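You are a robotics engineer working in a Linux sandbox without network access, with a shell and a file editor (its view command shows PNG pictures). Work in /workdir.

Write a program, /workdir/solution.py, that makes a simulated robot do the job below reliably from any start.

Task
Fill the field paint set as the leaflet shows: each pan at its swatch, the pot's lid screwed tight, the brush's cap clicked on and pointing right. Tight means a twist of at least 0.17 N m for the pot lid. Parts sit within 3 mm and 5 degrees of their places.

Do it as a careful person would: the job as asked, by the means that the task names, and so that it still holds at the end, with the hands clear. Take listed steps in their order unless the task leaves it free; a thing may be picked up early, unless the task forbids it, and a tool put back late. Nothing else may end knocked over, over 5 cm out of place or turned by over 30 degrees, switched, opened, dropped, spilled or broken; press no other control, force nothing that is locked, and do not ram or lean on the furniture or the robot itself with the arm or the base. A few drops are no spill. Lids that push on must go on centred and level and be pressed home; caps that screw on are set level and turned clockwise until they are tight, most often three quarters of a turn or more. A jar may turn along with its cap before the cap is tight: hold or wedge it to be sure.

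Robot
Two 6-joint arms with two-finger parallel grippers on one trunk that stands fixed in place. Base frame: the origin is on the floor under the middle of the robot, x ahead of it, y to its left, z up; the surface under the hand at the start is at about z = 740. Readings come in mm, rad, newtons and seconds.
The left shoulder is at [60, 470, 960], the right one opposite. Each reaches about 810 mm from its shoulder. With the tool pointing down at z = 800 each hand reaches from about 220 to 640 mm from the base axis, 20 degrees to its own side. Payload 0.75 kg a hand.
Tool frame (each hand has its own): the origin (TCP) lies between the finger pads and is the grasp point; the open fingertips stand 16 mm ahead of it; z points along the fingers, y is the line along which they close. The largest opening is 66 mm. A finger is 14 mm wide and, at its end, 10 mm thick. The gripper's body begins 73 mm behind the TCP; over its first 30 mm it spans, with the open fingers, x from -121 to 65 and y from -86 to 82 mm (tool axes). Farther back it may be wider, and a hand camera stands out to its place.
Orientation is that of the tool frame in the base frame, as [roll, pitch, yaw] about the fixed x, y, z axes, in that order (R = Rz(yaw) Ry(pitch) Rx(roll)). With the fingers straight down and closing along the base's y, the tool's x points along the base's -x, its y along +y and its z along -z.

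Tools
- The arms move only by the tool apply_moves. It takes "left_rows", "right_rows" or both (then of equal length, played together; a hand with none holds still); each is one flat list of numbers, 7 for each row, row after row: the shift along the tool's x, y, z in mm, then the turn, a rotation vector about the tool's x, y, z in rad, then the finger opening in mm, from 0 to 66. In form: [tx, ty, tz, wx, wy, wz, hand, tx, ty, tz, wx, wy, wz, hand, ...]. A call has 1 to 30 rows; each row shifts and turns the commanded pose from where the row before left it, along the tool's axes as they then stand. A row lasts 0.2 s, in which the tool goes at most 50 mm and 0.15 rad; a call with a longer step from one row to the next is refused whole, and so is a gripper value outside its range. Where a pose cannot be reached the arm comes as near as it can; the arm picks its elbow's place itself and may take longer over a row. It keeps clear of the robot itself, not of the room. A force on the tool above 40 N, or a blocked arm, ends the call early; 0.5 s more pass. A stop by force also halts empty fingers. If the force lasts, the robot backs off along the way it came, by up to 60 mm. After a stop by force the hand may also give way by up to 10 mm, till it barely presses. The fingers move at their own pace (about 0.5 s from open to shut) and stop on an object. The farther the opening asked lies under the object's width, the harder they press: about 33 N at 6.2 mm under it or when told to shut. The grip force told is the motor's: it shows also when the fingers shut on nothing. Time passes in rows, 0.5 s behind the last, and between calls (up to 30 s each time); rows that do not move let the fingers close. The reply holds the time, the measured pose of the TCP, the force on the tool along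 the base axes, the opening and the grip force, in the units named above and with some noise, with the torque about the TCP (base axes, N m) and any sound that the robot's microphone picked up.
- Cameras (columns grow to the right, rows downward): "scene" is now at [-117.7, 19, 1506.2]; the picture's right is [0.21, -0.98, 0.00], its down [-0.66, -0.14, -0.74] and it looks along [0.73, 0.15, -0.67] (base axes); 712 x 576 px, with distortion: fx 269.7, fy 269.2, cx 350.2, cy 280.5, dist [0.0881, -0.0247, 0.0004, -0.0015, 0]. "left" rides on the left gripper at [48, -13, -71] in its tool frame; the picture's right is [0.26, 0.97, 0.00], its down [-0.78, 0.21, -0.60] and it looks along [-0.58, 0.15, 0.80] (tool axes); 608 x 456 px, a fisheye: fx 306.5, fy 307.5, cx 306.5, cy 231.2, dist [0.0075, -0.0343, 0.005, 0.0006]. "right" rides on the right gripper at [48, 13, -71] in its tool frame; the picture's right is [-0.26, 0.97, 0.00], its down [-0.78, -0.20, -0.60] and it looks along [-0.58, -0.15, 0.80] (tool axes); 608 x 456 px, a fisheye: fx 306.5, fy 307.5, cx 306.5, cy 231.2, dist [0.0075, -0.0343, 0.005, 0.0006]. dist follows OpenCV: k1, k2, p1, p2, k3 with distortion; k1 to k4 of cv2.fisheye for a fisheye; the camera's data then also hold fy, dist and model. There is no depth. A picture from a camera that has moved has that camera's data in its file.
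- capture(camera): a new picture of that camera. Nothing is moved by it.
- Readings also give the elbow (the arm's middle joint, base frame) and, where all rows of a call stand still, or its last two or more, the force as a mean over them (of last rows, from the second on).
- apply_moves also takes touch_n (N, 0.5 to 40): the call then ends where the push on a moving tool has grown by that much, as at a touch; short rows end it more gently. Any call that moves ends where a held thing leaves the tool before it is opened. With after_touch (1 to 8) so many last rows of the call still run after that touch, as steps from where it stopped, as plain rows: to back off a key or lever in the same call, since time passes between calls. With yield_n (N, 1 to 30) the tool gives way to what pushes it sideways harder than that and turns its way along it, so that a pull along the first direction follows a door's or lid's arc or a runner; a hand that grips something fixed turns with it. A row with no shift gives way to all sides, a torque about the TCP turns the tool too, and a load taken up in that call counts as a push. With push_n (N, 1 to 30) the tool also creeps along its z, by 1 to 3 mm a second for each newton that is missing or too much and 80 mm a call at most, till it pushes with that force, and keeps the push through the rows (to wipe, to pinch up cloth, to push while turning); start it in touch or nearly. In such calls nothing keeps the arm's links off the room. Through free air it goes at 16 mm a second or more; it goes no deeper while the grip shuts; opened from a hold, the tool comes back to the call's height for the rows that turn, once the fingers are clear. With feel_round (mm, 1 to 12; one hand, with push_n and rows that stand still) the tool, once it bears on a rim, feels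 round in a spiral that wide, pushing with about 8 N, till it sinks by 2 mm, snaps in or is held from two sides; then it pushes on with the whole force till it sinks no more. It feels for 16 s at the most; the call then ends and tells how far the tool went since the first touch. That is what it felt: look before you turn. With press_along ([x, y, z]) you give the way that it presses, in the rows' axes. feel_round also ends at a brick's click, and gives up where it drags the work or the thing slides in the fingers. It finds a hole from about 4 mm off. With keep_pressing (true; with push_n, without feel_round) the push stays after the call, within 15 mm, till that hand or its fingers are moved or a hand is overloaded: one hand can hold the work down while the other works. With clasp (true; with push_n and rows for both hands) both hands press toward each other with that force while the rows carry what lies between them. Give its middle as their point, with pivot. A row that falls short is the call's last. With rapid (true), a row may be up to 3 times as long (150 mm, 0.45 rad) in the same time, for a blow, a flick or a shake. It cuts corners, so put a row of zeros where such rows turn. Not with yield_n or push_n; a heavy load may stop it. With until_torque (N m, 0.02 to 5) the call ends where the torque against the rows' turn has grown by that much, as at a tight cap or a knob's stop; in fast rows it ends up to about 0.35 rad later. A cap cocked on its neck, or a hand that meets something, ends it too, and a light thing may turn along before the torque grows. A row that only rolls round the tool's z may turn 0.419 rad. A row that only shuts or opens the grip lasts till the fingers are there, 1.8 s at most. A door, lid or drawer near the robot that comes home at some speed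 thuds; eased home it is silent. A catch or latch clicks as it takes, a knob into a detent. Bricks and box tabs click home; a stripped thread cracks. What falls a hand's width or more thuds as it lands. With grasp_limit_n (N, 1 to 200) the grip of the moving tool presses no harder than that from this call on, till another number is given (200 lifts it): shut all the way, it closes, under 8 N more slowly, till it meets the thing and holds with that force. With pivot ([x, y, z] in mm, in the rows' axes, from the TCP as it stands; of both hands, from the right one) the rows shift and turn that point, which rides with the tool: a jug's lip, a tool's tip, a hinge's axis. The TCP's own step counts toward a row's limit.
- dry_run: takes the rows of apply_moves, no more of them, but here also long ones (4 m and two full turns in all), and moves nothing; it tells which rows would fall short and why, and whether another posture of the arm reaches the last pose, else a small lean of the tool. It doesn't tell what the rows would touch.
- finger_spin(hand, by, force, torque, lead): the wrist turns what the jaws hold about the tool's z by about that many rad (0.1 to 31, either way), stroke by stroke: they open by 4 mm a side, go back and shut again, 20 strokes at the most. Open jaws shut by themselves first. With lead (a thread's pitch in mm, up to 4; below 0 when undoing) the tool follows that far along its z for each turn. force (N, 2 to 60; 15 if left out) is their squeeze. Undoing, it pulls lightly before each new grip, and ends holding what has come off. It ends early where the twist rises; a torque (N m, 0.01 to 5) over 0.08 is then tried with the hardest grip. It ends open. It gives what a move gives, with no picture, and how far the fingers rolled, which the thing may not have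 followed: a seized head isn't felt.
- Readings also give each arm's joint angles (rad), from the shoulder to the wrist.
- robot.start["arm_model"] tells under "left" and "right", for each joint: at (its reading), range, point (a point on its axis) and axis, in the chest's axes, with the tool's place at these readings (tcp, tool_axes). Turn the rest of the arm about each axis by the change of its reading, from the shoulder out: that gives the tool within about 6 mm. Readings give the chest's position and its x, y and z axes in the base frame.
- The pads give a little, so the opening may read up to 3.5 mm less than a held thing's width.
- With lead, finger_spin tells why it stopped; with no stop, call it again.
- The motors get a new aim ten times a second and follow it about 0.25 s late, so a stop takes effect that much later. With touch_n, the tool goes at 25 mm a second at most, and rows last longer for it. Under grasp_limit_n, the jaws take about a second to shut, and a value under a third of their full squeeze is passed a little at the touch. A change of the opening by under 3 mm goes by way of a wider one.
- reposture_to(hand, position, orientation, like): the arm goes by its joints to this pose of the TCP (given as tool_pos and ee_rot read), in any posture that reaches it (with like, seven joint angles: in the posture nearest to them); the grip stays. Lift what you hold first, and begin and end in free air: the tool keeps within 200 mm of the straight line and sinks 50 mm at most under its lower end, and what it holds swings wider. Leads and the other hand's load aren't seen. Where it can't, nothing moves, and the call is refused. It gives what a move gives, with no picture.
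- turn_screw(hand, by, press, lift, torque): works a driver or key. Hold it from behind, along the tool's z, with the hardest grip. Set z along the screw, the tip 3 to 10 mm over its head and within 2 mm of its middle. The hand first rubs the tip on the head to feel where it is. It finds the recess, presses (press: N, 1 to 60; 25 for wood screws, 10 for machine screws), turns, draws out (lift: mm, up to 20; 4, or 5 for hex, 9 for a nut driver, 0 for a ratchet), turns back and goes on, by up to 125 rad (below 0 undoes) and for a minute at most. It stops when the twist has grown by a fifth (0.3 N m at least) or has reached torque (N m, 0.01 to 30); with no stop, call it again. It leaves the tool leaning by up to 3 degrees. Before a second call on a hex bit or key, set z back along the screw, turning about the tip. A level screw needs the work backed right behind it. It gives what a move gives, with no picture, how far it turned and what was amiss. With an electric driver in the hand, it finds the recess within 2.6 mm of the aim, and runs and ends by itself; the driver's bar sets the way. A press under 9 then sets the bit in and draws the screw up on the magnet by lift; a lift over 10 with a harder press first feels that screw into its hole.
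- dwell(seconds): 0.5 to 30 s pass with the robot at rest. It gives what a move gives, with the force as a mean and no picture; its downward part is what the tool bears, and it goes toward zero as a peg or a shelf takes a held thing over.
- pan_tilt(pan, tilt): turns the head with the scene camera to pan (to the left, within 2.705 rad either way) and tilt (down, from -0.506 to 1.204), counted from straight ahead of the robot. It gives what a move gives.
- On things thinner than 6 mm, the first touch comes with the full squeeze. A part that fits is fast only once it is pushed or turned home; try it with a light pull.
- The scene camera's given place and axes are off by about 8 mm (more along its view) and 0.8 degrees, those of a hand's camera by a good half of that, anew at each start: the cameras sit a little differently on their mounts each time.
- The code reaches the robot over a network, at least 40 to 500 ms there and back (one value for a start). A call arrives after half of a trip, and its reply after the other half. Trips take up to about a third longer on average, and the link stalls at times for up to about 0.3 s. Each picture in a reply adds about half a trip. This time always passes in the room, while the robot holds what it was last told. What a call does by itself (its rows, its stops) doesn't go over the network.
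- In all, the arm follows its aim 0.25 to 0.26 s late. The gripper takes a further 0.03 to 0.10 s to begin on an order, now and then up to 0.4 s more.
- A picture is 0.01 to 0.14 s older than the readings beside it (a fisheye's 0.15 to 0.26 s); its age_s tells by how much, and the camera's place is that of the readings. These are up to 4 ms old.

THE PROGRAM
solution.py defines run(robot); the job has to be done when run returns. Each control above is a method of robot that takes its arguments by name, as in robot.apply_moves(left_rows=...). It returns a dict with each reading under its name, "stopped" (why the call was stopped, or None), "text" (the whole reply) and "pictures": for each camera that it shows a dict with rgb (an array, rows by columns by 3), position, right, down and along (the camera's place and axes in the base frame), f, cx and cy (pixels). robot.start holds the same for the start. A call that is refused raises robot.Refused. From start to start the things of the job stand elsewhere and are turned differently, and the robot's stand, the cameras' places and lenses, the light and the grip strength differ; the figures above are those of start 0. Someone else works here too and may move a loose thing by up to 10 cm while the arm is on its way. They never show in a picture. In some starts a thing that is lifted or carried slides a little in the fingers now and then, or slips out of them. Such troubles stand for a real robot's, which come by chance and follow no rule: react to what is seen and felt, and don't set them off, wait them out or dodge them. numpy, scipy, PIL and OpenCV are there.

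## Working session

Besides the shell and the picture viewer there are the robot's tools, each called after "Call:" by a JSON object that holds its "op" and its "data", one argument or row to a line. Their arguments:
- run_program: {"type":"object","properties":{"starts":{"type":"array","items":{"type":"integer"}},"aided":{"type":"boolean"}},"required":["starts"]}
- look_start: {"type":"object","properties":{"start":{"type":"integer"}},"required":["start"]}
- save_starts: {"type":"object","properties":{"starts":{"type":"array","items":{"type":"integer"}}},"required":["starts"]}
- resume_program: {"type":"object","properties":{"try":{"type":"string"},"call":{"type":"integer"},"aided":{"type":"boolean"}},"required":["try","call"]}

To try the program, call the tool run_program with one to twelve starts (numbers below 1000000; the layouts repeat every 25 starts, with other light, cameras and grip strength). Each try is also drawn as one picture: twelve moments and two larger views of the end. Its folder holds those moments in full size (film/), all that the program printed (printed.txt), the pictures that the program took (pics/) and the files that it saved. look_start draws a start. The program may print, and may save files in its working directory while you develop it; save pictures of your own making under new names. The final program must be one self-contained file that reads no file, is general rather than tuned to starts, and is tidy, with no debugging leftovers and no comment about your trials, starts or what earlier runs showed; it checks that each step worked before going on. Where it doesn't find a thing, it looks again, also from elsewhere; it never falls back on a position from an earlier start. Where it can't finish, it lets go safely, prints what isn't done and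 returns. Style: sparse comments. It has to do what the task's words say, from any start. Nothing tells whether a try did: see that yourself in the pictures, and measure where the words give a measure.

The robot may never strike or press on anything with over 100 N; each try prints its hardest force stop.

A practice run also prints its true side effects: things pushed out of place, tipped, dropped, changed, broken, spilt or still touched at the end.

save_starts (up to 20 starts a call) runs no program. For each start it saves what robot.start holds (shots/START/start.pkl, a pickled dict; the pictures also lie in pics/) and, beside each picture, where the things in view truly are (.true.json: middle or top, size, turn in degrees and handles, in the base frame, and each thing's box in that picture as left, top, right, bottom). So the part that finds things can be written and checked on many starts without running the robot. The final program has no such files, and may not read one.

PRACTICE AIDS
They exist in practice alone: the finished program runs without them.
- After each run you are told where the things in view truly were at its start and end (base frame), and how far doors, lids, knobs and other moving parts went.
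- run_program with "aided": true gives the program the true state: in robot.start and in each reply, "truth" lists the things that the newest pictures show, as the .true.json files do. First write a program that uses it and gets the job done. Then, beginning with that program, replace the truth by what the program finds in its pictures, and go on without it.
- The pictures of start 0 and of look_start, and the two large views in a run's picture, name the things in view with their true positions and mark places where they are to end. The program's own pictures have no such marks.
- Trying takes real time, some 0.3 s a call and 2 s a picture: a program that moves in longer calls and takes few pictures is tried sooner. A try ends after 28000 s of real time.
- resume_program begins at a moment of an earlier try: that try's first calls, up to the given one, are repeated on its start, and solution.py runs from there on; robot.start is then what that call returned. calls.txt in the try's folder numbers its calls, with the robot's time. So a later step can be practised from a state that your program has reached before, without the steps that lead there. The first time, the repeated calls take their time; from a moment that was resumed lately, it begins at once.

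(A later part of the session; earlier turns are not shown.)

```bash
cd /workdir; for d in runs/012*; do sed 's/array//g; s/np.float64//g; s/  */ /g' $d/log.txt | grep -v " pan (\| base (" | cut -c1-200; done
```

```text
 12 32s fingers 1.00 [-5.43 2.39 1.33]
 12 35s calib [ 0. -0.47 -0.09 3.62 0.41 0. ] 1.55
 12 35s base [332.89 12.04 768.97] -90.09
 25 68s fingers 1.00 [-4.08 1.77 3.49]
 25 71s calib [ 2.02 -0.04 0.46 -5.14 -2.72 1.56] 2.67
 25 71s base [344.67 19.76 769.02] -88.91
 28 84s orange pan right 0
 28 84s Traceback (most recent call last):
 File "solution.py", line 712, in run
 f(Spy(robot))
 ~^^^^^^^^^^^^
 File "solution.py", line 755, in run
 a.go(42,raised(P@g,90),raised(P@g,30));f=measure('',P,(3,3,1,.01,.01,.2));P=flat(*f.pose[:2,3],MAT_Z+6.5,yaw_of(f.pose))
 ~~~~^^^^^^^^^^^^^^^^^^^^^^^^^^^^^^^^^^
 File "solution.py", line 414, in go
 for ahead in self.path(q, step, last if last and i == len(steps) - 1 else pace):
 ~~~~~~~~~^^^^^^^^^^^^^^^^^^^^^^^^^^^^^^^^^^^^^^^^^^^^^^^^^^^^^^^^^
 File "solution.py", line 385, in path
 raise Trouble(f'the {self.side} hand cannot reach {goal[:3, 3].round()}')
<run_path>.Trouble: the right hand cannot reach [464. -43. 846.]

 28 84s end
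 17 36s fingers 1.00 [ 1.06 -7.63 4.07]
 17 39s calib [-0. 0.2 -0.5 -1.14 -1.56 -2.29] 1.50
 17 39s base [350.77 -68.69 768.81] -88.41
 30 71s fingers 0.99 [ 0.11 -4.41 1.32]
 30 75s calib [-1.13 -0.23 0.27 2.63 -1.42 4.68] 1.64
 30 75s base [346.5 -70.63 768.73] -89.04
 33 86s orange pan right 0
 37 96s at grasp 3.31 [-0.45 -1.23 -1.43]
 38 99s trial 0 8 8.00 5.00 1 1 w 28.60
 41 111s hover 0.98 0.98 rel [ 0.64 0.62 17.22] [-4.41 6.5 0.67] corner gap [0.8 0.26 8.56] base moved [ 0.73 -0.86 -0.49] F [0.4 0.5 1.8]
 43 115s touch 0.98 0.98 rel [-0.5 -1.12 5.88] [-4.86 7.9 0.31] corner gap [ 2.05 2.13 -3.1 ] base moved [-0.27 0.02 0.16] F [0.1 0.2 1.2]
 45 122s slide 0.98 0.98 rel [0.56 0.13 5.17] [-5.13 8.13 0.26] corner gap [ 1.02 0.92 -3.91] base moved [ 0.14 0.08 -0.15] F [-7.1 -3.8 5.1]
 47 128s FINAL 0.60 0.99 rel [-1.21 -2.43 4.59] [-3.4 4.78 -1.11] corner gap None base moved [-0.03 4.31 -0.05] F [-0.3 -0.6 -2. ]
 49 132s at grasp 3.72 [2. 0.12 0.9 ]
 50 135s trial 1 7 8.00 5.00 1 -1 w 22.70
 52 141s hover 0.03 0.95 rel [-3.02 2.12 22.19] [5.33 8.2 1.26] corner gap [ 4.22 3.45 13.03] base moved [ 0.16 0.19 -0.02] F [3.3 2.9 0. ]
 54 148s touch 0.18 0.93 rel [-11.3 0.38 5.7 ] [4.88 9.52 1.63] corner gap [12.59 1.71 -3.55] base moved [ 7.29 -0.59 0.25] F [1.2 3. 1.4]
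 56 156s slide 0.20 None rel [-1.06 -2.22 5.52] [4.83 9.14 0.27] corner gap [ 2.64 -1.11 -3.64] base moved [ 0. -0. 0.] F [ 2. 4.5 -0.8]
 58 161s FINAL 0.48 0.97 rel [-12.42 1.31 5.21] [ 5.75 6.69 -1.03] corner gap None base moved [11.3 -2.77 -0.36] F [-0.4 0.6 -2.4]
 60 163s at grasp 1.62 [0.3 1.6 0.18]
 61 164s trial 2 6 11.00 7.00 1 1 w 22.70
 63 168s hover 0.03 0.93 rel [-0.62 -1.82 18.56] [-6.78 10.76 1.19] corner gap [2.86 3.01 8.71] base moved [ 0.02 -0.02 0. ] F [0.3 0.5 1.8]
 65 172s touch 0.03 0.92 rel [ 0.3 -0.75 7.44] [-7.13 11.19 0.13] corner gap [ 1.75 2.16 -2.57] base moved [-0.27 -0.02 0.07] F [ 0.7 -0.6 12.5]
 67 177s slide 0.03 0.93 rel [ 0.26 -0.65 7.58] [-7.1 11.25 0.06] corner gap [ 1.78 2.07 -2.43] base moved [-0.2 0.32 -0.02] F [-7.4 -4.1 7.1]
 69 182s FINAL 0.00 0.91 rel [ -0.42 -11.06 7.26] [-7.07 11.26 -1.07] corner gap None base moved [ 0.46 10.42 0.34] F [-0.1 -1.4 -2.4]
 71 184s at grasp 2.93 [-0.32 0.29 -0.14]
 72 185s trial 3 7 6.00 4.00 1 -1 w 22.90
 74 189s hover 0.02 0.98 rel [-0.76 1.84 18.47] [ 4.08 6.27 -0.43] corner gap [2.1 2.71 9.93] base moved [ 0.12 -0.05 -0.21] F [ 3.2 3.7 -1.8]
 76 194s touch 0.00 0.99 rel [-6.57 2.99 14.66] [5.29 7.08 0.1 ] corner gap [7.9 4.12 5.68] base moved [-0.29 0.03 -0.69] F [0.7 2.6 9.4]
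 78 202s slide 0.20 0.98 rel [-8.34 3.65 13.6 ] [5.45 6.42 1.65] corner gap [9.19 5.06 4.68] base moved [ 0.92 -0.14 0.73] F [ 2.5 4.6 18.5]
 80 207s FINAL 0.38 0.98 rel [-7.44 2.66 15.46] [2.14 4.61 0.39] corner gap None base moved [ 0.49 -0.62 -0.13] F [-0.3 -0.6 -2.6]
 82 210s at grasp 2.87 [-1.2 0.47 -0.53]
 83 211s trial 4 8 8.00 5.00 1 1 w 22.50
 85 214s hover 0.35 0.94 rel [-1.31 -0.84 19.98] [-4.61 6.21 -2.74] corner gap [ 1.84 2.3 11.29] base moved [0.09 0.15 0.19] F [ 3.8 3.1 -1.1]
 87 219s touch 0.02 0.96 rel [-2.07 -0.3 7.03] [-5.07 7.61 -0.52] corner gap [ 3.37 1.47 -1.97] base moved [-0.06 -0.28 -0.24] F [1. 0.5 1.6]
 89 226s slide 0.02 0.96 rel [-0.73 -0.08 5.83] [-5.21 7.87 -0.21] corner gap [ 2.14 1.22 -3.24] base moved [ 0.02 0.09 -0.06] F [-2.7 1.7 6.1]
 91 232s FINAL 0.38 0.94 rel [-3.47 -9. 6.92] [-3.53 1.48 -1.06] corner gap None base moved [0.6 9.05 0.02] F [-0.6 -0.1 -2.8]
 93 234s at grasp 2.85 [0.33 0.35 0.93]
 94 236s trial 5 6 8.00 5.00 1 -1 w 23.30
 96 241s hover 0.32 0.92 rel [-1.64 0.94 16.44] [4.74 8.28 2.95] corner gap [2.42 2.47 7.39] base moved [-0.48 0.04 0.35] F [-1.6 -3.2 0.9]
 98 245s touch 0.02 0.90 rel [-2.04 1.18 7.31] [4.98 8.57 0.72] corner gap [ 3.42 2.38 -1.82] base moved [0.56 0.17 0.08] F [1.3 0.4 0.1]
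100 250s slide 0.25 0.91 rel [ 2.71 -1.66 6.48] [4.9 8.07 4.44] corner gap [-2.32 0.14 -2.59] base moved [-0.36 -0.19 -0.16] F [ 3.6 3.3 -1.2]
102 254s FINAL 0.30 0.92 rel [ 3.16 -1.95 7.06] [5.48 8.28 2.91] corner gap None base moved [0.2 0.27 0.05] F [-0.2 -0.6 -3. ]
104 257s at grasp 2.92 [0.94 0.68 0.73]
105 258s trial 6 7 11.00 7.00 1 1 w 23.20
107 262s hover 0.05 0.96 rel [-0.71 -0.21 19.9 ] [-6.7 11.35 0.72] corner gap [2.93 1.47 9.98] base moved [ 0.3 -0.5 -0.33] F [2.2 2.3 0.2]
111 272s touch 0.05 0.95 rel [-1.34 1.31 15.99] [-6.3 11.07 -0.12] corner gap [3.29 0.01 6.19] base moved [-0.4 0.27 0.08] F [1.03 0.33 7.07]
113 279s slide 0.05 0.96 rel [ 1.38 2.18 11.16] [-6.76 11.44 0.08] corner gap [ 0.69 -0.81 1.21] base moved [-0.11 0.09 0.26] F [-4.3 -2.9 7.5]
115 284s FINAL 0.28 0.97 rel [1.17 2.68 9.54] [-5.27 9.68 -1.48] corner gap None base moved [ 0.09 -0.2 -0.19] F [-0.2 0. -2.9]
117 288s at grasp 2.25 [0.32 0.53 0.26]
118 288s trial 7 5 6.00 4.00 1 -1 w 22.90
120 292s hover 0.02 0.88 rel [-0.32 1.21 17.15] [ 3.92 6.05 -0.18] corner gap [1.56 2.1 8.68] base moved [-0.24 0.31 0.54] F [-2.7 -3.3 1.2]
122 295s touch 0.00 0.87 rel [-1.01 1.78 7.18] [ 3.97 6.04 -0.05] corner gap [ 2.22 2.69 -1.3 ] base moved [ 0.19 -0.1 -0.11] F [1.2 1. 1.8]
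124 299s slide 0.02 0.90 rel [ 2.13 -1.58 4.92] [4.07 6.03 0.39] corner gap [-1.04 -0.58 -3.59] base moved [ 0.04 0.16 -0.26] F [ 3.9 3.2 -1.7]
126 303s FINAL 0.00 0.92 rel [ 2.04 -1.56 4.93] [4.01 5.98 0.4 ] corner gap None base moved [ 0.08 -0.01 -0.01] F [ 0.9 0.8 -2. ]
128 305s at grasp 2.98 [0.54 0.51 0.74]
129 306s trial 8 6 8.00 5.00 1 1 w 22.60
131 309s hover 0.30 0.91 rel [-2.91 -0.3 17.46] [-4.87 10. -2.51] corner gap [4.06 1.78 8.13] base moved [-0.22 -0.04 -0.14] F [ 3.9 4.3 -1.6]
133 314s touch 0.28 0.95 rel [ 1.93 -2.45 6.45] [-4.91 8.27 -3.2 ] corner gap [-1.21 4.04 -2.64] base moved [0.26 0.09 0.36] F [-1.6 -2.1 0.8]
135 319s slide 0.30 0.91 rel [3.62 0.78 4.98] [-5.05 7.84 -2.75] corner gap [-2.85 0.76 -4.08] base moved [ 0.05 -0.28 0.07] F [-3.5 -1.1 2.2]
137 323s FINAL 0.53 0.91 rel [4.23 1.61 2.95] [-4.11 6.38 -1.7 ] corner gap None base moved [ 0.08 0.24 -0.22] F [-1.4 -0.7 -1.8]
138 328s end
```

```bash
cd /workdir/dev; ls; ls src; wc -l src/*.py *.py; cat src/a_geometry.py src/b_view.py
```

```text
__pycache__
basefit.pkl
basefit.py
build.py
calib0.py
cam.py
core.py
draw.py
fing0.py
fing1.py
fric.pkl
fric.py
fric2.py
hooks.py
img
kin.py
mot.py
plot.py
rect0.py
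sheet.py
src
t1.py
t2.py
t3.py
t4.py
truth.py
x1.py
x2.py
x3.py
a_geometry.py
b_view.py
c_arm.py
d_base.py
e_things.py
    84 src/a_geometry.py
   158 src/b_view.py
   234 src/c_arm.py
   144 src/d_base.py
    24 src/e_things.py
    97 basefit.py
     7 build.py
    51 calib0.py
    43 cam.py
   644 core.py
    41 draw.py
    20 fing0.py
    51 fing1.py
    23 fric.py
    22 fric2.py
    73 hooks.py
    29 kin.py
    30 mot.py
    25 plot.py
    16 rect0.py
    15 sheet.py
    26 t1.py
    20 t2.py
    12 t3.py
    15 t4.py
    18 truth.py
    99 x1.py
    27 x2.py
    60 x3.py
  2108 total
"""Fills the field paint set: pans, eraser, mixing plate, pot and lid, brush and cap.

Lengths are in mm and poses are 4x4 matrices in the robot's base frame. A hand's pose is that
of its fingertips, and a thing's pose is that of its middle.
"""
from itertools import product

import cv2
import numpy as np
from scipy.optimize import least_squares
from scipy.spatial.transform import Rotation

DEG = np.pi / 180
UP = np.array([0.0, 0.0, 1.0])
TABLE_Z, MAT_Z, BASE_Z = 740.0, 751.0, 769.0


class Trouble(Exception):
    """A step did not go as meant."""


# ---------------------------------------------------------------- geometry

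def turn(vector):
    return Rotation.from_rotvec(vector).as_matrix()


def rotvec(matrix):
    return Rotation.from_matrix(matrix[..., :3, :3]).as_rotvec()


def frame(position=(0, 0, 0), rotation=np.eye(3)):
    pose = np.eye(4)
    pose[:3, :3], pose[:3, 3] = rotation, position
    return pose


def flat(x, y, z, yaw=0.0):
    return frame((x, y, z), turn(UP * yaw))


def shifted(pose, shift):
    return frame(pose[:3, 3] + shift, pose[:3, :3])


def raised(pose, height):
    return shifted(pose, UP * height)


def carry(pose, points):
    return np.asarray(points, float) @ pose[:3, :3].T + pose[:3, 3]


def yaw_of(pose):
    return np.arctan2(pose[1, 0] - pose[0, 1], pose[0, 0] + pose[1, 1])


def tilt_of(pose):
    return np.arccos(np.clip(pose[2, 2], -1, 1))


def wrap(angle, period=2 * np.pi):
    return (angle + period / 2) % period - period / 2


def unit(vector):
    return vector / (np.linalg.norm(vector, axis=-1, keepdims=True) + 1e-12)


def apart(a, b):
    return np.linalg.norm(a[:2, 3] - b[:2, 3])


def pointing(heading, lean=0.0, roll=0.0):
    """Fingers down with the camera looking toward heading; a lean swings the tips that way."""
    return Rotation.from_euler('xyz', [roll, -lean, heading]).as_matrix() @ np.diag([-1.0, 1, -1])


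def corners(size):
    return np.array(list(product((-0.5, 0.5), repeat=3))) * size


inv = np.linalg.inv
norm = np.linalg.norm


# ---------------------------------------------------------------- pictures and edge fitting

ANY, BRIGHTER, DARKER = np.zeros(3), np.full(3, 1 / 3), np.full(3, -1 / 3)


class View:
    """A hand camera's fisheye picture with the camera's pose."""

    def __init__(self, picture, pose):
        self.image = picture['rgb'].astype(np.float32)
        self.focal = np.array([picture['f'], picture['fy']])
        self.centre = np.array([picture['cx'], picture['cy']])
        self.dist = np.r_[picture['dist'][::-1], 1]
        self.pose = pose
        lit = np.zeros(self.image.shape[:2], np.uint8)
        cv2.fillConvexPoly(lit, cv2.convexHull(cv2.findNonZero((self.image.max(2) > 25).astype(np.uint8))), 1)
        self.free = self.lit = cv2.erode(lit, np.ones((9, 9)), borderValue=0)

    @property
    def eye(self):
        return self.pose[:3, 3]

    def project(self, points):
        local = (np.asarray(points, float) - self.eye) @ self.pose[:3, :3]
        radius = np.hypot(local[..., 0], local[..., 1]) + 1e-9
        angle = np.minimum(np.arctan2(radius, local[..., 2]), 1.5)
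        scale = angle * np.polyval(self.dist, angle ** 2) / radius
        return local[..., :2] * scale[..., None] * self.focal + self.centre

    def rays(self, pixels):
        plane = (np.asarray(pixels, float) - self.centre) / self.focal
        angle = radius = norm(plane, axis=-1, keepdims=True)
        for _ in range(8):
            angle = radius / np.polyval(self.dist, angle ** 2)
        return np.concatenate([unit(plane) * np.sin(angle), np.cos(angle)], -1) @ self.pose[:3, :3].T

    def on_level(self, pixels, z):
        rays = self.rays(pixels)
        return self.eye + rays * (z - self.eye[2]) / np.minimum(rays[..., 2:], -0.02)

    def without(self, solids, margin=2):
        """The mask of free pixels less the outlines of these convex solids."""
        free = self.free.copy()
        for points in solids:
            between = (points[:, None] + points[None]).reshape(-1, 3) / 2
            hull = cv2.convexHull(self.project(between).round().astype(np.int32))
            cv2.fillConvexPoly(free, hull, 0)
            cv2.polylines(free, [hull], True, 0, 2 * margin + 1)
        return free


def sample(image, pixels, mode=cv2.INTER_LINEAR):
    grid = np.asarray(pixels, np.float32)
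    values = cv2.remap(image, grid.reshape(len(grid), -1, 2), None, mode)
    return values.reshape(grid.shape[:-1] + image.shape[2:])


def line(a, b, change=ANY, step=3.0, trim=1.5):
    """Edge points: place, direction, and the change of colour from the edge's left to its right."""
    a, b = np.array(a, float), np.array(b, float)
    length, way = norm(b - a), unit(b - a)
    along = np.linspace(trim, length - trim, max(2, round(length / step)))
    return np.c_[a + along[:, None] * way, np.tile(np.r_[way, change], (len(along), 1))]


def rectangle(x, y, z, width, length, change=ANY, step=3.0, trim=1.5):
    ends = [(x + a * width / 2, y + b * length / 2, z) for a, b in ((-1, -1), (1, -1), (1, 1), (-1, 1))]
    return np.vstack([line(ends[i - 1], ends[i], change, step, trim) for i in range(4)])


def ring(x, y, z, radius, change=ANY, count=48):
    angle = np.arange(count) * 2 * np.pi / count
    cos, sin, zero = np.cos(angle), np.sin(angle), np.zeros(count)
    return np.c_[x + radius * cos, y + radius * sin, z + zero, -sin, cos, zero, np.tile(change, (count, 1))]


def edge_pixels(view, edges, pose):
    pixels = view.project(carry(pose, edges[:, :3]))
    along = unit(view.project(carry(pose, edges[:, :3] + edges[:, 3:6])) - pixels)
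    return pixels, along, along[:, ::-1] * [-1, 1]


def response(steps, change):
    signed = (steps * change).sum(-1)
    return np.where(change.any(-1), signed, norm(steps, axis=-1) / np.sqrt(3))


def find_edges(view, edges, pose, reach):
    """Where the picture shows each edge point, looking up to reach pixels across it."""
    pixels, along, across = edge_pixels(view, edges, pose)
    offsets = np.arange(-reach - 1.25, reach + 1.3, 0.5)
    grid = pixels[:, None] + across[:, None] * offsets[:, None]
    profile = sum(sample(view.image, grid + along[:, None] * side) for side in (-1.5, 0, 1.5)) / 3
    steps = response(profile[:, 3:] - profile[:, :-3], edges[:, None, 6:])
    offsets = offsets[1:-4] + 0.75
    before, here, after = steps[:, :-2], steps[:, 1:-1], steps[:, 2:]
    peaks = here * ((here >= before) & (here > after))
    best = (np.minimum(peaks, 30 + peaks / 4) * np.exp(-(offsets / (reach + 1)) ** 2)).argmax(1)
    pick = np.arange(len(edges)), best
    bend = np.minimum(before[pick] - 2 * here[pick] + after[pick], -1e-6)
    offset = offsets[best] + 0.25 * np.clip((before[pick] - after[pick]) / bend, -1, 1)
    return pixels + across * offset[:, None], across, peaks[pick]


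def pose_jacobian(view, points, pose):
    """Pixels moved for a shift along, and a turn about, each of the pose's own axes."""
    pixels = view.project(carry(pose, points))
    moves = [np.tile(axis, (len(points), 1)) for axis in np.eye(3)] + [np.cross(axis, points) for axis in np.eye(3)]
    return np.stack([(view.project(carry(pose, points + move * 1e-3)) - pixels) * 1e3 for move in moves], -1)


class Fit:
    """The pose at which a model's edges lie best on a picture, held to a prior by spread."""

    def __init__(self, view, model, prior, spread, reaches, free=None, start=None, faint=4.0):
        free = view.free if free is None else free
        stiffness = np.diag(0.7 / np.square(spread))
        self.pose = prior if start is None else start
        self.count, self.share, self.support, self.error = 0, 0.0, 0, np.array(spread, float)
        for reach in reaches:
            edges = model(carry(inv(self.pose), view.eye))
            edges = edges[sample(free, view.project(carry(self.pose, edges[:, :3])), cv2.INTER_NEAREST) > 0]
            if len(edges) < 6:
                self.count, self.share, self.support = 0, 0.0, 0
                return
            found, across, strength = find_edges(view, edges, self.pose, reach)
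            trust = np.clip(strength / faint - 0.7, 0, 1)
            slope = np.einsum('ni,nij->nj', across, pose_jacobian(view, edges[:, :3], self.pose))
            for scale in (reach / 2, reach / 3, reach / 5, reach / 6):
                miss = ((found - view.project(carry(self.pose, edges[:, :3]))) * across).sum(1)
                weight = trust / (1 + (miss / (scale + 0.2)) ** 2)
                back = inv(self.pose) @ prior
                normal = slope.T @ (slope * weight[:, None]) + stiffness
                step = np.linalg.solve(normal, slope.T @ (weight * miss) + stiffness @ np.r_[back[:3, 3], rotvec(back)])
                self.pose = self.pose @ frame(step[:3], turn(step[3:]))
        good = (np.abs(miss) < 0.9) & (strength > faint)
        self.count, self.support, self.share = len(edges), good.sum(), good.mean()
        self.error = np.sqrt(np.diag(inv(normal)))
        self.edges, self.good, self.miss, self.found = edges, good, miss, found  #dev


def sweep(view, edges, pose, moves, free=None, blur=1.5, cap=12.0):
    """Scores small moves of a pose (rows of shift and turn) by the picture's slopes on the edges."""
    free = view.free if free is None else free
    smooth = cv2.GaussianBlur(view.image, (0, 0), blur)
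    slopes = [cv2.Sobel(smooth, -1, *order, scale=blur / 4) * free[..., None] for order in ((1, 0), (0, 1))]
    pixels, _, across = edge_pixels(view, edges, pose)
    grid = pixels[:, None] + np.einsum('nij,mj->nmi', pose_jacobian(view, edges[:, :3], pose), moves)
    steps = sum(sample(slopes[i], grid) * across[:, i, None, None] for i in (0, 1))
    return np.clip(response(steps, edges[:, None, 6:]), 0, cap).mean(0)


def grid_of(**spans):
    """All moves made of the given values of x, y, z and yaw."""
    axes = [spans.get(name, [0]) for name in ('x', 'y', 'z', 'roll', 'pitch', 'yaw')]
    return np.stack(np.meshgrid(*axes), -1).reshape(-1, 6).astype(float)
```

```bash
cd /workdir/dev; cat src/c_arm.py
```

```text
# ---------------------------------------------------------------- arms

TIP = frame((2.7, 0, 16.5))
OPEN = 66.0
FINGER = [np.array([(-5, 0, 0), (5, 0, 0), (-5, 2, 0), (5, 2, 0),
                    (-19, 3, -40), (13.5, 3, -40), (-19, 18, -40), (13.5, 18, -40)], float),
          np.array([(-18, 3, -38), (13, 3, -38), (-18, 24, -38), (14, 24, -38), (18, 30, -46),
                    (-30, 6, -85), (22, 6, -85), (-30, 45, -85), (22, 45, -85)], float)]
SIGHT = np.array([-np.sin(18 * DEG), 0, np.cos(18 * DEG)])
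JOINTS = [0, 1, 3, 4, 5, 6]


def fingers(width):
    """The fingers as convex solids in the hand's frame."""
    return [(part + (0, width / 2, 0)) * (1, side, 1) for side in (1, -1) for part in FINGER]


def finger_edges(width):
    y, edges = width / 2 + 0.14, []
    outline = np.array([(11.25, y + 14.07, -30), (4.92, y + 1.89, 0), (4.92, y, 0), (-4.92, y, 0), (-18.84, y + 3.72, -40)])
    for side in (1, -1):
        for i in (0, 2, 3):
            edges.append(line(*(outline[i:i + 2] * (1, side, 1)), BRIGHTER * side, step=2.0, trim=1.2))
    return np.vstack(edges)


class Chain:
    """An arm's kinematics, for many postures at once."""

    def __init__(self, model, chest):
        self.rest = np.array(model['at'])[JOINTS]
        self.range = np.array(model['range'])[JOINTS]
        self.points = np.array(model['point'])[JOINTS] + chest
        self.axes = unit(np.array(model['axis'])[JOINTS])
        self.end = frame(np.array(model['tcp']) + chest, turn(rotvec(np.array(model['tool_axes']).T))) @ TIP
        self.shoulder = self.points[1]
        self.wrist = carry(inv(self.end), self.points[4])
        self.reach = norm(self.points[2] - self.points[1]) + norm(self.points[4] - self.points[2])

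    def forward(self, q):
        q = np.atleast_2d(q)
        pose = np.tile(np.eye(4), (len(q), 1, 1))
        axes, points = [], []
        for i, (axis, point) in enumerate(zip(self.axes, self.points)):
            axes.append(pose[:, :3, :3] @ axis)
            points.append(pose[:, :3, :3] @ point + pose[:, :3, 3])
            cross, angle = np.cross(np.eye(3), axis), (q[:, i] - self.rest[i])[:, None, None]
            step = np.tile(np.eye(4), (len(q), 1, 1))
            step[:, :3, :3] += np.sin(angle) * cross + (1 - np.cos(angle)) * (cross @ cross)
            step[:, :3, 3] = point - step[:, :3, :3] @ point
            pose = pose @ step
        pose = pose @ self.end
        axes, points = np.stack(axes, 1), np.stack(points, 1)
        jacobian = np.concatenate([np.cross(axes, pose[:, None, :3, 3] - points), axes], 2)
        return pose, jacobian.transpose(0, 2, 1)

    def pose(self, q):
        return self.forward(q)[0].reshape(np.shape(q)[:-1] + (4, 4))

    def solve(self, poses, seed):
        """Joint angles for the poses, and by how much each is missed."""
        goal = np.reshape(poses, (-1, 4, 4))
        q = np.broadcast_to(seed, (len(goal), 6)).copy()
        weight = np.array([1, 1, 1, 200, 200, 200.0])
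        for _ in range(40):
            pose, jacobian = self.forward(q)
            miss = np.c_[goal[:, :3, 3] - pose[:, :3, 3], rotvec(goal[:, :3, :3] @ pose[:, :3, :3].transpose(0, 2, 1))] * weight
            if np.abs(miss).max() < 0.003:
                break
            slope = (jacobian * weight[:, None]).transpose(0, 2, 1)
            step = np.linalg.solve(slope @ slope.transpose(0, 2, 1) + 4 * np.eye(6), slope @ miss[..., None])[..., 0]
            q += step / np.maximum(1, np.abs(step).max(1, keepdims=True) / 0.3)
        return q.reshape(np.shape(poses)[:-2] + (6,)), np.abs(miss).max(1)

    def stretch(self, poses):
        wrist = poses[..., :3, :3] @ self.wrist + poses[..., :3, 3]
        return norm(wrist - self.shoulder, axis=-1)


class Arm:
    """Moves a hand to true poses, allowing for the joints' offsets and friction."""

    def __init__(self, robot, side):
        self.robot, self.side = robot, side
        self.chain = Chain(robot.start['arm_model'][side], np.array(robot.start['chest position']).round())
        self.offset = np.zeros(6)
        self.way = np.zeros(6)
        self.opening = OPEN
        self.read(robot.start)
        self.command, self.doubt = self.chain.pose(self.q + self.lag(self.q, self.way)), 1.0
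        self.stated_mount = self.mount = inv(self.chain.pose(self.q)) @ self.stated(robot.start['pictures'][side])

    @staticmethod
    def stated(picture):
        axes = np.array([picture['right'], picture['down'], picture['along']]).T
        return frame(picture['position'], turn(rotvec(axes)))

    def read(self, reply):
        def get(name):
            return np.array(reply[f'{self.side}_{name}'], float)
        tool = frame(get('tool_pos'), Rotation.from_euler('xyz', get('ee_rot')).as_matrix())
        self.q = self.chain.solve(tool @ TIP, get('joint angles')[JOINTS])[0]
        self.width = float(get('gripper_width'))
        self.force = np.array(reply.get(f'{self.side}_mean force', get('ft_force')), float)
        self.moment = get('moment')
        self.stopped = reply['stopped']
        self.reply = reply  #dev

    @property
    def pose(self):
        return self.chain.pose(self.q + self.offset)

    def lag(self, q, way):
        """How far each joint's command leads the joint while it moves the given way."""
        pose, jacobian = (value[0] for value in self.chain.forward(q))
        load = -(jacobian[2, 1] - 130 * np.cross(jacobian[3:, 1], pose[:3, 2])[2]) / 500
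        sag = np.array([0, 2.4 - 29.1 * load, -4.5, 0, -1.3, 0])
        return (sag + np.array([2.2, 10 + 10.4 * load, 6, 2.5, 4, 3.3]) * way) * 1e-3

    def postures(self, poses):
        """True joint angles for the poses, with NaN where one is out of comfortable reach."""
        poses = np.reshape(poses, (-1, 4, 4))
        q = np.full((len(poses), 6), np.nan)
        near = self.chain.stretch(poses) < self.chain.reach - 7
        if near.any():
            q[near], miss = self.chain.solve(poses[near], self.chain.rest)
            q[:, 5] = wrap(q[:, 5])
            read = q[near] - self.offset
            inside = (read > self.chain.range[:, 0] + 0.08) & (read < self.chain.range[:, 1] - 0.08)
            fine = (miss < 0.1) & inside.all(1) & (np.abs(read[:, 3]) < 1.7) & (read[:, 4] > 0.3) & (read[:, 2] > 0.12)
            q[np.flatnonzero(near)[~fine]] = np.nan
        return q

    def reaches(self, *poses):
        return not np.isnan(self.postures(np.array(poses))).any()

    def path(self, q, goal, pace):
        """Joint angles from q to a pose: the wrist goes straight and the fingertips rise evenly."""
        end = self.postures(goal)[0]
        if np.isnan(end).any():
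            raise Trouble(f'the {self.side} hand cannot reach {goal[:3, 3].round()}')
        start = self.chain.pose(q)
        rows = max(norm(goal[:3, 3] - start[:3, 3]) / pace, norm(rotvec(inv(start) @ goal)) / 0.14, abs(end - q)[5] / 0.16)
        ramp = min(3, int(2 * rows))
        speeds = np.r_[np.linspace(0, 1, ramp // 2 + 2)[1:-1], np.ones(max(1, int(rows))), np.linspace(1, 0, ramp + 2)[1:-1] ** 1.5]
        share = (np.cumsum(speeds) / speeds.sum())[:, None]
        seeds = q + share * (end - q)
        poses = self.chain.pose(seeds)
        wrists = [carry(pose, self.chain.wrist) for pose in (start, goal)]
        poses[:, :3, 3] = wrists[0] + share * (wrists[1] - wrists[0]) - poses[:, :3, :3] @ self.chain.wrist
        poses[:, 2, 3] = start[2, 3] + share[:, 0] * (goal[2, 3] - start[2, 3])
        return self.chain.solve(poses, seeds)[0]

    def rows_to(self, command):
        step = inv(self.command @ inv(TIP)) @ command @ inv(TIP)
        count = int(max(norm(step[:3, 3]) / 49, norm(rotvec(step)) / 0.148)) + 1
        spin = rotvec(step) / count
        self.command = command
        return [[*(turn(-i * spin) @ step[:3, 3] / count), *spin, self.opening] for i in range(count)]

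    def go(self, *steps, pace=36.0, last=None, rest=1, touching=False, **options):
        """Goes through poses; a number among them is a new opening of the fingers."""
        rows, q = [], self.q + self.offset
        first, start = self.q, self.pose  #dev
        for i, step in enumerate(steps):
            if np.isscalar(step):
                self.opening = float(np.clip(step, 0, OPEN))
                rows.append([0.0] * 6 + [self.opening])
                continue
            for ahead in self.path(q, step, last if last and i == len(steps) - 1 else pace):
                self.way = np.clip(self.way + (ahead - q) / 1e-3, -1, 1)
                q = ahead
                rows += self.rows_to(self.chain.pose(q - self.offset + self.lag(q, self.way)))
        self.play(rows + [[0.0] * 6 + [self.opening]] * rest, **options)
        self.note('go', aim=q - self.offset, first=first, n=len(rows), options=options, touching=touching)  #dev
        if not (touching or self.stopped or np.isscalar(steps[-1])):
            self.learn_miss(self.chain.pose(q - self.offset))
        return self.stopped

    def learn_miss(self, aim):
        """Takes part of a free move's miss as an error in the believed command."""
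        pose = self.chain.pose(self.q)
        self.command = frame(self.command[:3, 3] + self.doubt * (pose[:3, 3] - aim[:3, 3]),
                             turn(self.doubt * rotvec(pose @ inv(aim))) @ self.command[:3, :3])
        self.doubt = max(0.35, self.doubt / 1.7)

    def play(self, rows, **options):
        for i in range(0, len(rows), 30):
            self.read(self.robot.apply_moves(**{f'{self.side}_rows': np.ravel(rows[i:i + 30]).tolist()}, **options))
            if self.stopped:
                self.command, self.way, self.doubt = self.chain.pose(self.q), np.zeros(6), 1.0
                break

    def viewpoint(self, point, distance, swing=0.0, lean=0.0, roll=0.0):
        """A pose in reach, as near to the one asked as may be, that has the point in clear view."""
        out = point - self.chain.shoulder
        heading = np.arctan2(out[1], out[0])
        sight = self.mount[:3, 3] * (1, 0, 1) + distance * SIGHT
        for more, share in product(np.arange(0, 56, 4) * DEG, (1, 0.6, 0.3)):
            rotation = pointing(heading + swing * share, lean + more, roll)
            pose = frame(point - rotation @ sight, rotation)
            if self.chain.stretch(pose) < self.chain.reach - 20 and self.reaches(pose):
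                return pose
        raise Trouble(f'the {self.side} hand cannot look at {point.round()}')

    def look(self):
        for _ in range(3):
            picture = self.robot.capture(camera=self.side)['pictures'][self.side]
            if norm((self.chain.pose(self.q) @ self.stated_mount)[:3, 3] - picture['position']) < 1.8:
                break
            self.read(self.robot.dwell(seconds=0.5))
        return self.view(picture, self.q, self.width)

    def view(self, picture, q, width):
        hand = self.chain.pose(q + self.offset)
        view = View(picture, hand @ self.mount)
        view.arm, view.picture, view.q, view.width, view.hand = self, picture, q, width, hand
        view.free = view.without([carry(hand, part) for part in fingers(width)], 3)
        return view

    def find_fingers(self, views):
        """Finds where the camera sits from the open fingers' outline, which all these views share."""
        view = View(views[0].picture, self.stated_mount)
        view.image = np.minimum(np.max([v.image for v in views], 0), 170)
        edges = finger_edges(views[0].width)
        moves = grid_of(x=np.arange(-12, 12.1, 1), y=np.arange(-12, 12.1, 1), z=np.arange(-14, 14.1, 2))
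        start = frame(moves[sweep(view, edges, np.eye(4), moves, blur=2.5, cap=30).argmax(), :3])
        fit = Fit(view, lambda eye: edges, np.eye(4), (5, 5, 7, 0.004, 0.004, 0.004), (9, 6, 4, 2, 2), start=start, faint=10)
        if fit.share < 0.6:
            raise Trouble(f'the {self.side} fingers were not made out')
        self.mount = inv(fit.pose) @ self.stated_mount
        return fit
```

```bash
cd /workdir/dev; cat src/d_base.py src/e_things.py
```

```text
# ---------------------------------------------------------------- the paint set's base

# Hues of the swatches from left to right; the base's x runs to the right, its z starts at its top.
HUES = {'yellow': 55, 'orange': 31, 'red': 2, 'pink': 328, 'purple': 268,
        'blue': 225, 'teal': 177, 'green': 108, 'brown': 18}
SWATCHES = np.array([((i - 4) * 23.0, 68.2, 0) for i in range(9)])
GROOVE_Y, GROOVE_END, GROOVE_WIDTH = -71.0, -18.0, 13.3
BASE_SIZE = np.array([226.0, 170.0, 18.0])
HOLLOWS = {f'{name} pan': (x, 34.0, 19.8, 30.8) for name, x in zip(HUES, SWATCHES[:, 0])}
HOLLOWS.update({'mixing plate': (-58.0, -28.0, 86.2, 49.3), 'eraser': (17.0, -28.0, 25.2, 37.2)})
POT_HOLLOW = (76.0, -28.0, 21.6)
STRIP_EDGES = rectangle(0, 68.2, 0, 212, 24, DARKER, step=4)
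OUTER_EDGES = rectangle(0, 0, 0, *BASE_SIZE[:2], BRIGHTER, step=5)
HOLLOW_EDGES = np.vstack([rectangle(x, y, 0, w, l, BRIGHTER, step=4) for x, y, w, l in HOLLOWS.values()]
                         + [ring(*POT_HOLLOW[:2], 0, POT_HOLLOW[2], BRIGHTER, 36),
                            rectangle(47.5, GROOVE_Y, 0, 131, GROOVE_WIDTH, BRIGHTER, step=5)])
HOLLOW_EDGES = HOLLOW_EDGES[HOLLOW_EDGES[:, 0] < 112]


def base_edges(eye):
    facing = (np.cross(OUTER_EDGES[:, 3:6], UP) * (eye - OUTER_EDGES[:, :3])).sum(1) > 0
    return np.vstack([STRIP_EDGES, HOLLOW_EDGES, OUTER_EDGES[~facing]])


def paint_masks(image):
    """For each paint, the pixels that may be of its colour."""
    hue, saturation, value = cv2.split(cv2.cvtColor(image / 255, cv2.COLOR_RGB2HSV))
    off = {name: np.abs(wrap(hue - centre, 360)) for name, centre in HUES.items()}
    bright = value / np.percentile(value, 75)
    masks = {name: (off[name] < 22) & (saturation > 0.3) & (bright > 0.25) for name in HUES}
    masks['yellow'] = (off['yellow'] < 11) & (saturation > 0.5) & (bright > 0.6)
    masks['orange'] = (off['orange'] < 14) & (saturation > 0.6) & (bright > 0.75)
    masks['red'] = (off['red'] < 10) & (saturation > 0.6) & (bright > 0.55)
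    masks['pink'] &= np.abs(wrap(hue - 322, 360)) < 24
    masks['brown'] = (off['brown'] < 13) & (saturation > 0.5) & (bright < 0.8) & (bright > 0.15)
    return masks


def blobs(mask, least):
    count, labels, stats, centres = cv2.connectedComponentsWithStats(mask.astype(np.uint8), connectivity=4)
    return [(centres[i], labels == i) for i in range(1, count) if stats[i, 4] >= least]


def swatch_rows(view):
    """Colours that stand in a row as the swatches do: the base's rough pose, their order and pixels."""
    masks = paint_masks(view.image)
    marks = [(i, centre) for i, name in enumerate(list(HUES)[:8]) for centre, _ in blobs(masks[name] & (view.free > 0), 14)]
    if len(marks) < 3:
        return []
    order, pixels = np.array([mark[0] for mark in marks]), np.array([mark[1] for mark in marks])
    places = view.on_level(pixels, BASE_Z)[:, :2]
    rows, best = [], []
    for a, b in zip(*np.nonzero(order[None] > order[:, None] + 1)):
        step = (places[b] - places[a]) / (order[b] - order[a])
        if 18 < norm(step) < 29:
            miss = norm(places - places[a] - np.outer(order - order[a], step), axis=1)
            pose = flat(*(places[a] + (4 - order[a]) * step), BASE_Z, np.arctan2(step[1], step[0])) @ frame(-SWATCHES[4])
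            rows.append((np.maximum(0, 5 - miss).sum(), miss < 4, pose))
    for _, member, pose in sorted(rows, key=lambda row: -row[0]):
        if member.sum() >= 3 and all(apart(pose, other[0]) > 20 for other in best):
            best.append((pose, order[member], pixels[member]))
    return best[:2]


def base_from_swatches(view, rough, order, pixels, solids):
    """Fits the swatches, then the edges ever farther from them."""
    def misses(x):
        moved = rough @ frame(x[:3], turn(x[3:]))
        return np.r_[(view.project(carry(moved, SWATCHES[order])) - pixels).ravel(), x[:3] / 20, x[3:] / 0.03]

    x = least_squares(misses, np.zeros(6), loss='soft_l1').x
    pose = prior = rough @ frame(x[:3], turn(x[3:]))
    spread = (10, 10, 10, 0.04, 0.04, 0.05)
    free = view.without([carry(pose, points) for points in solids], 4)
    pose = Fit(view, lambda eye: STRIP_EDGES, prior, spread, (8, 5), free).pose
    for radius in (45, 60, 80, 110, 150):
        def nearby(eye):
            edges = base_edges(eye)
            return edges[norm(edges[:, None, :3] - SWATCHES[order], axis=2).min(1) < radius]
        pose = Fit(view, nearby, prior, spread, (5, 3), free, pose).pose
    return pose


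def swatches_agree(view, pose, free):
    pixels = view.project(carry(pose, SWATCHES[:8]))
    seen = sample(free, pixels, cv2.INTER_NEAREST) > 0
    hue = cv2.cvtColor(sample(view.image, pixels)[None] / 255, cv2.COLOR_RGB2HSV)[0, :, 0]
    right = np.abs(wrap(hue - list(HUES.values())[:8], 360)) < 25
    return right[seen].sum() >= 0.6 * seen.sum()


def fit_base(view, guess, solids, span):
    """The base's pose within span of a guess, or None. Solids, in the base's frame, hide parts of it."""
    free = view.without([carry(guess, points) for points in solids], 2)
    edges = base_edges(carry(inv(guess), view.eye))
    edges = edges[sample(free, view.project(carry(guess, edges[:, :3])), cv2.INTER_NEAREST) > 0]
    if len(edges) < 60:
        return None
    steps = np.linspace(-span, span, 13)
    moves = grid_of(x=steps, y=steps, yaw=steps[::2] / 200)
    move = moves[sweep(view, edges, guess, moves, free).argmax()]
    start = guess @ frame(move[:3], turn(move[3:]))
    free = view.without([carry(start, points) for points in solids], 2)
    fit = Fit(view, base_edges, start, (10, 10, 2, 0.01, 0.01, 0.05), (4, 4, 3, 2, 2), free)
    view.last_base = fit  #dev
    if fit.support > 60 and fit.share > 0.65 and swatches_agree(view, fit.pose, free):
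        return fit
    return None


def find_base(view, guess=None, solids=()):
    fit = None if guess is None else fit_base(view, guess, solids, 6.0)
    if fit is None or fit.share < 0.75:
        fits = [fit_base(view, base_from_swatches(view, *row, solids), solids, 1.0) for row in swatch_rows(view)]
        fit = max(filter(None, fits + [fit]), key=lambda f: f.support, default=None)
    return fit


def calibrate(arms, sightings):
    """Sets joint offsets and camera turns so that the base is seen level, at its height and at rest."""
    owner = np.array([arms.index(arm) for arm, _, _ in sightings])
    joints, seen = (np.array([sighting[i] for sighting in sightings]) for i in (1, 2))
    turned = [rotvec(arm.mount @ inv(arm.stated_mount)) for arm in arms]

    def misses(x):
        poses = np.empty_like(seen)
        for i, (arm, part) in enumerate(zip(arms, x.reshape(2, 9))):
            if (owner == i).any():
                mount = frame(rotation=turn(part[6:] - turned[i])) @ arm.mount
                poses[owner == i] = arm.chain.pose(joints[owner == i] + part[:6]) @ mount @ seen[owner == i]
        yaws = np.arctan2(poses[:, 1, 0], poses[:, 0, 0])
        prior = x.reshape(2, 9) / (0.015, 0.05, 0.05, 0.05, 0.05, 0.05, 0.007, 0.007, 0.007)
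        return np.r_[poses[:, :2, 2].ravel() / 0.004, (poses[:, 2, 3] - BASE_Z) / 0.7,
                     np.diff(poses[:, :2, 3], axis=0).ravel(), wrap(np.diff(yaws)) / 0.005, prior.ravel()]

    x = np.ravel([np.r_[arm.offset, spin] for arm, spin in zip(arms, turned)])
    for loss in ('soft_l1', 'cauchy'):
        x = least_squares(misses, x, loss=loss, f_scale=2.0, x_scale=0.01, max_nfev=15).x
    residual = misses(x)  #dev
    for arm, part, spin in zip(arms, x.reshape(2, 9), turned):
        arm.offset, arm.mount = part[:6], frame(rotation=turn(part[6:] - spin)) @ arm.mount
    return residual  #dev


# ---------------------------------------------------------------- the loose things

class Pan:
    size = np.array([19.0, 30.0, 13.0])
    paint = (17.15, 28.15)

    def __init__(self, colour):
        self.name, self.colour, self.pose = f'{colour} pan', colour, None

    def fit(self, view, guess, spread, reaches=(5, 3, 2, 2), free=None):
        middle = view.project(carry(guess, grid_of(x=(-3, 0, 3), y=(-6, 0, 6), z=(6.5,))[:, :3]))
        lack = 255 - np.median(sample(view.image, middle), 0) + 1
        edges = rectangle(0, 0, 6.5, *self.paint, lack / lack.sum(), step=1.5)
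        return Fit(view, lambda eye: edges, guess, spread, reaches, free, faint=12)

    def guesses(self, view, masks):
        for _, blob in blobs(masks[self.colour] & (view.free > 0), 25):
            outline = max(cv2.findContours(blob.astype(np.uint8), cv2.RETR_EXTERNAL, cv2.CHAIN_APPROX_NONE)[0], key=len)
            points = view.on_level(outline[:, 0], MAT_Z + 13)
            centre, sides, angle = cv2.minAreaRect(points[:, :2].astype(np.float32))
            if 11 < min(sides) < 22 and 22 < max(sides) < 35:
                yield flat(*centre, MAT_Z + 6.5, (angle + 90 * (sides[0] > sides[1])) * DEG)
```

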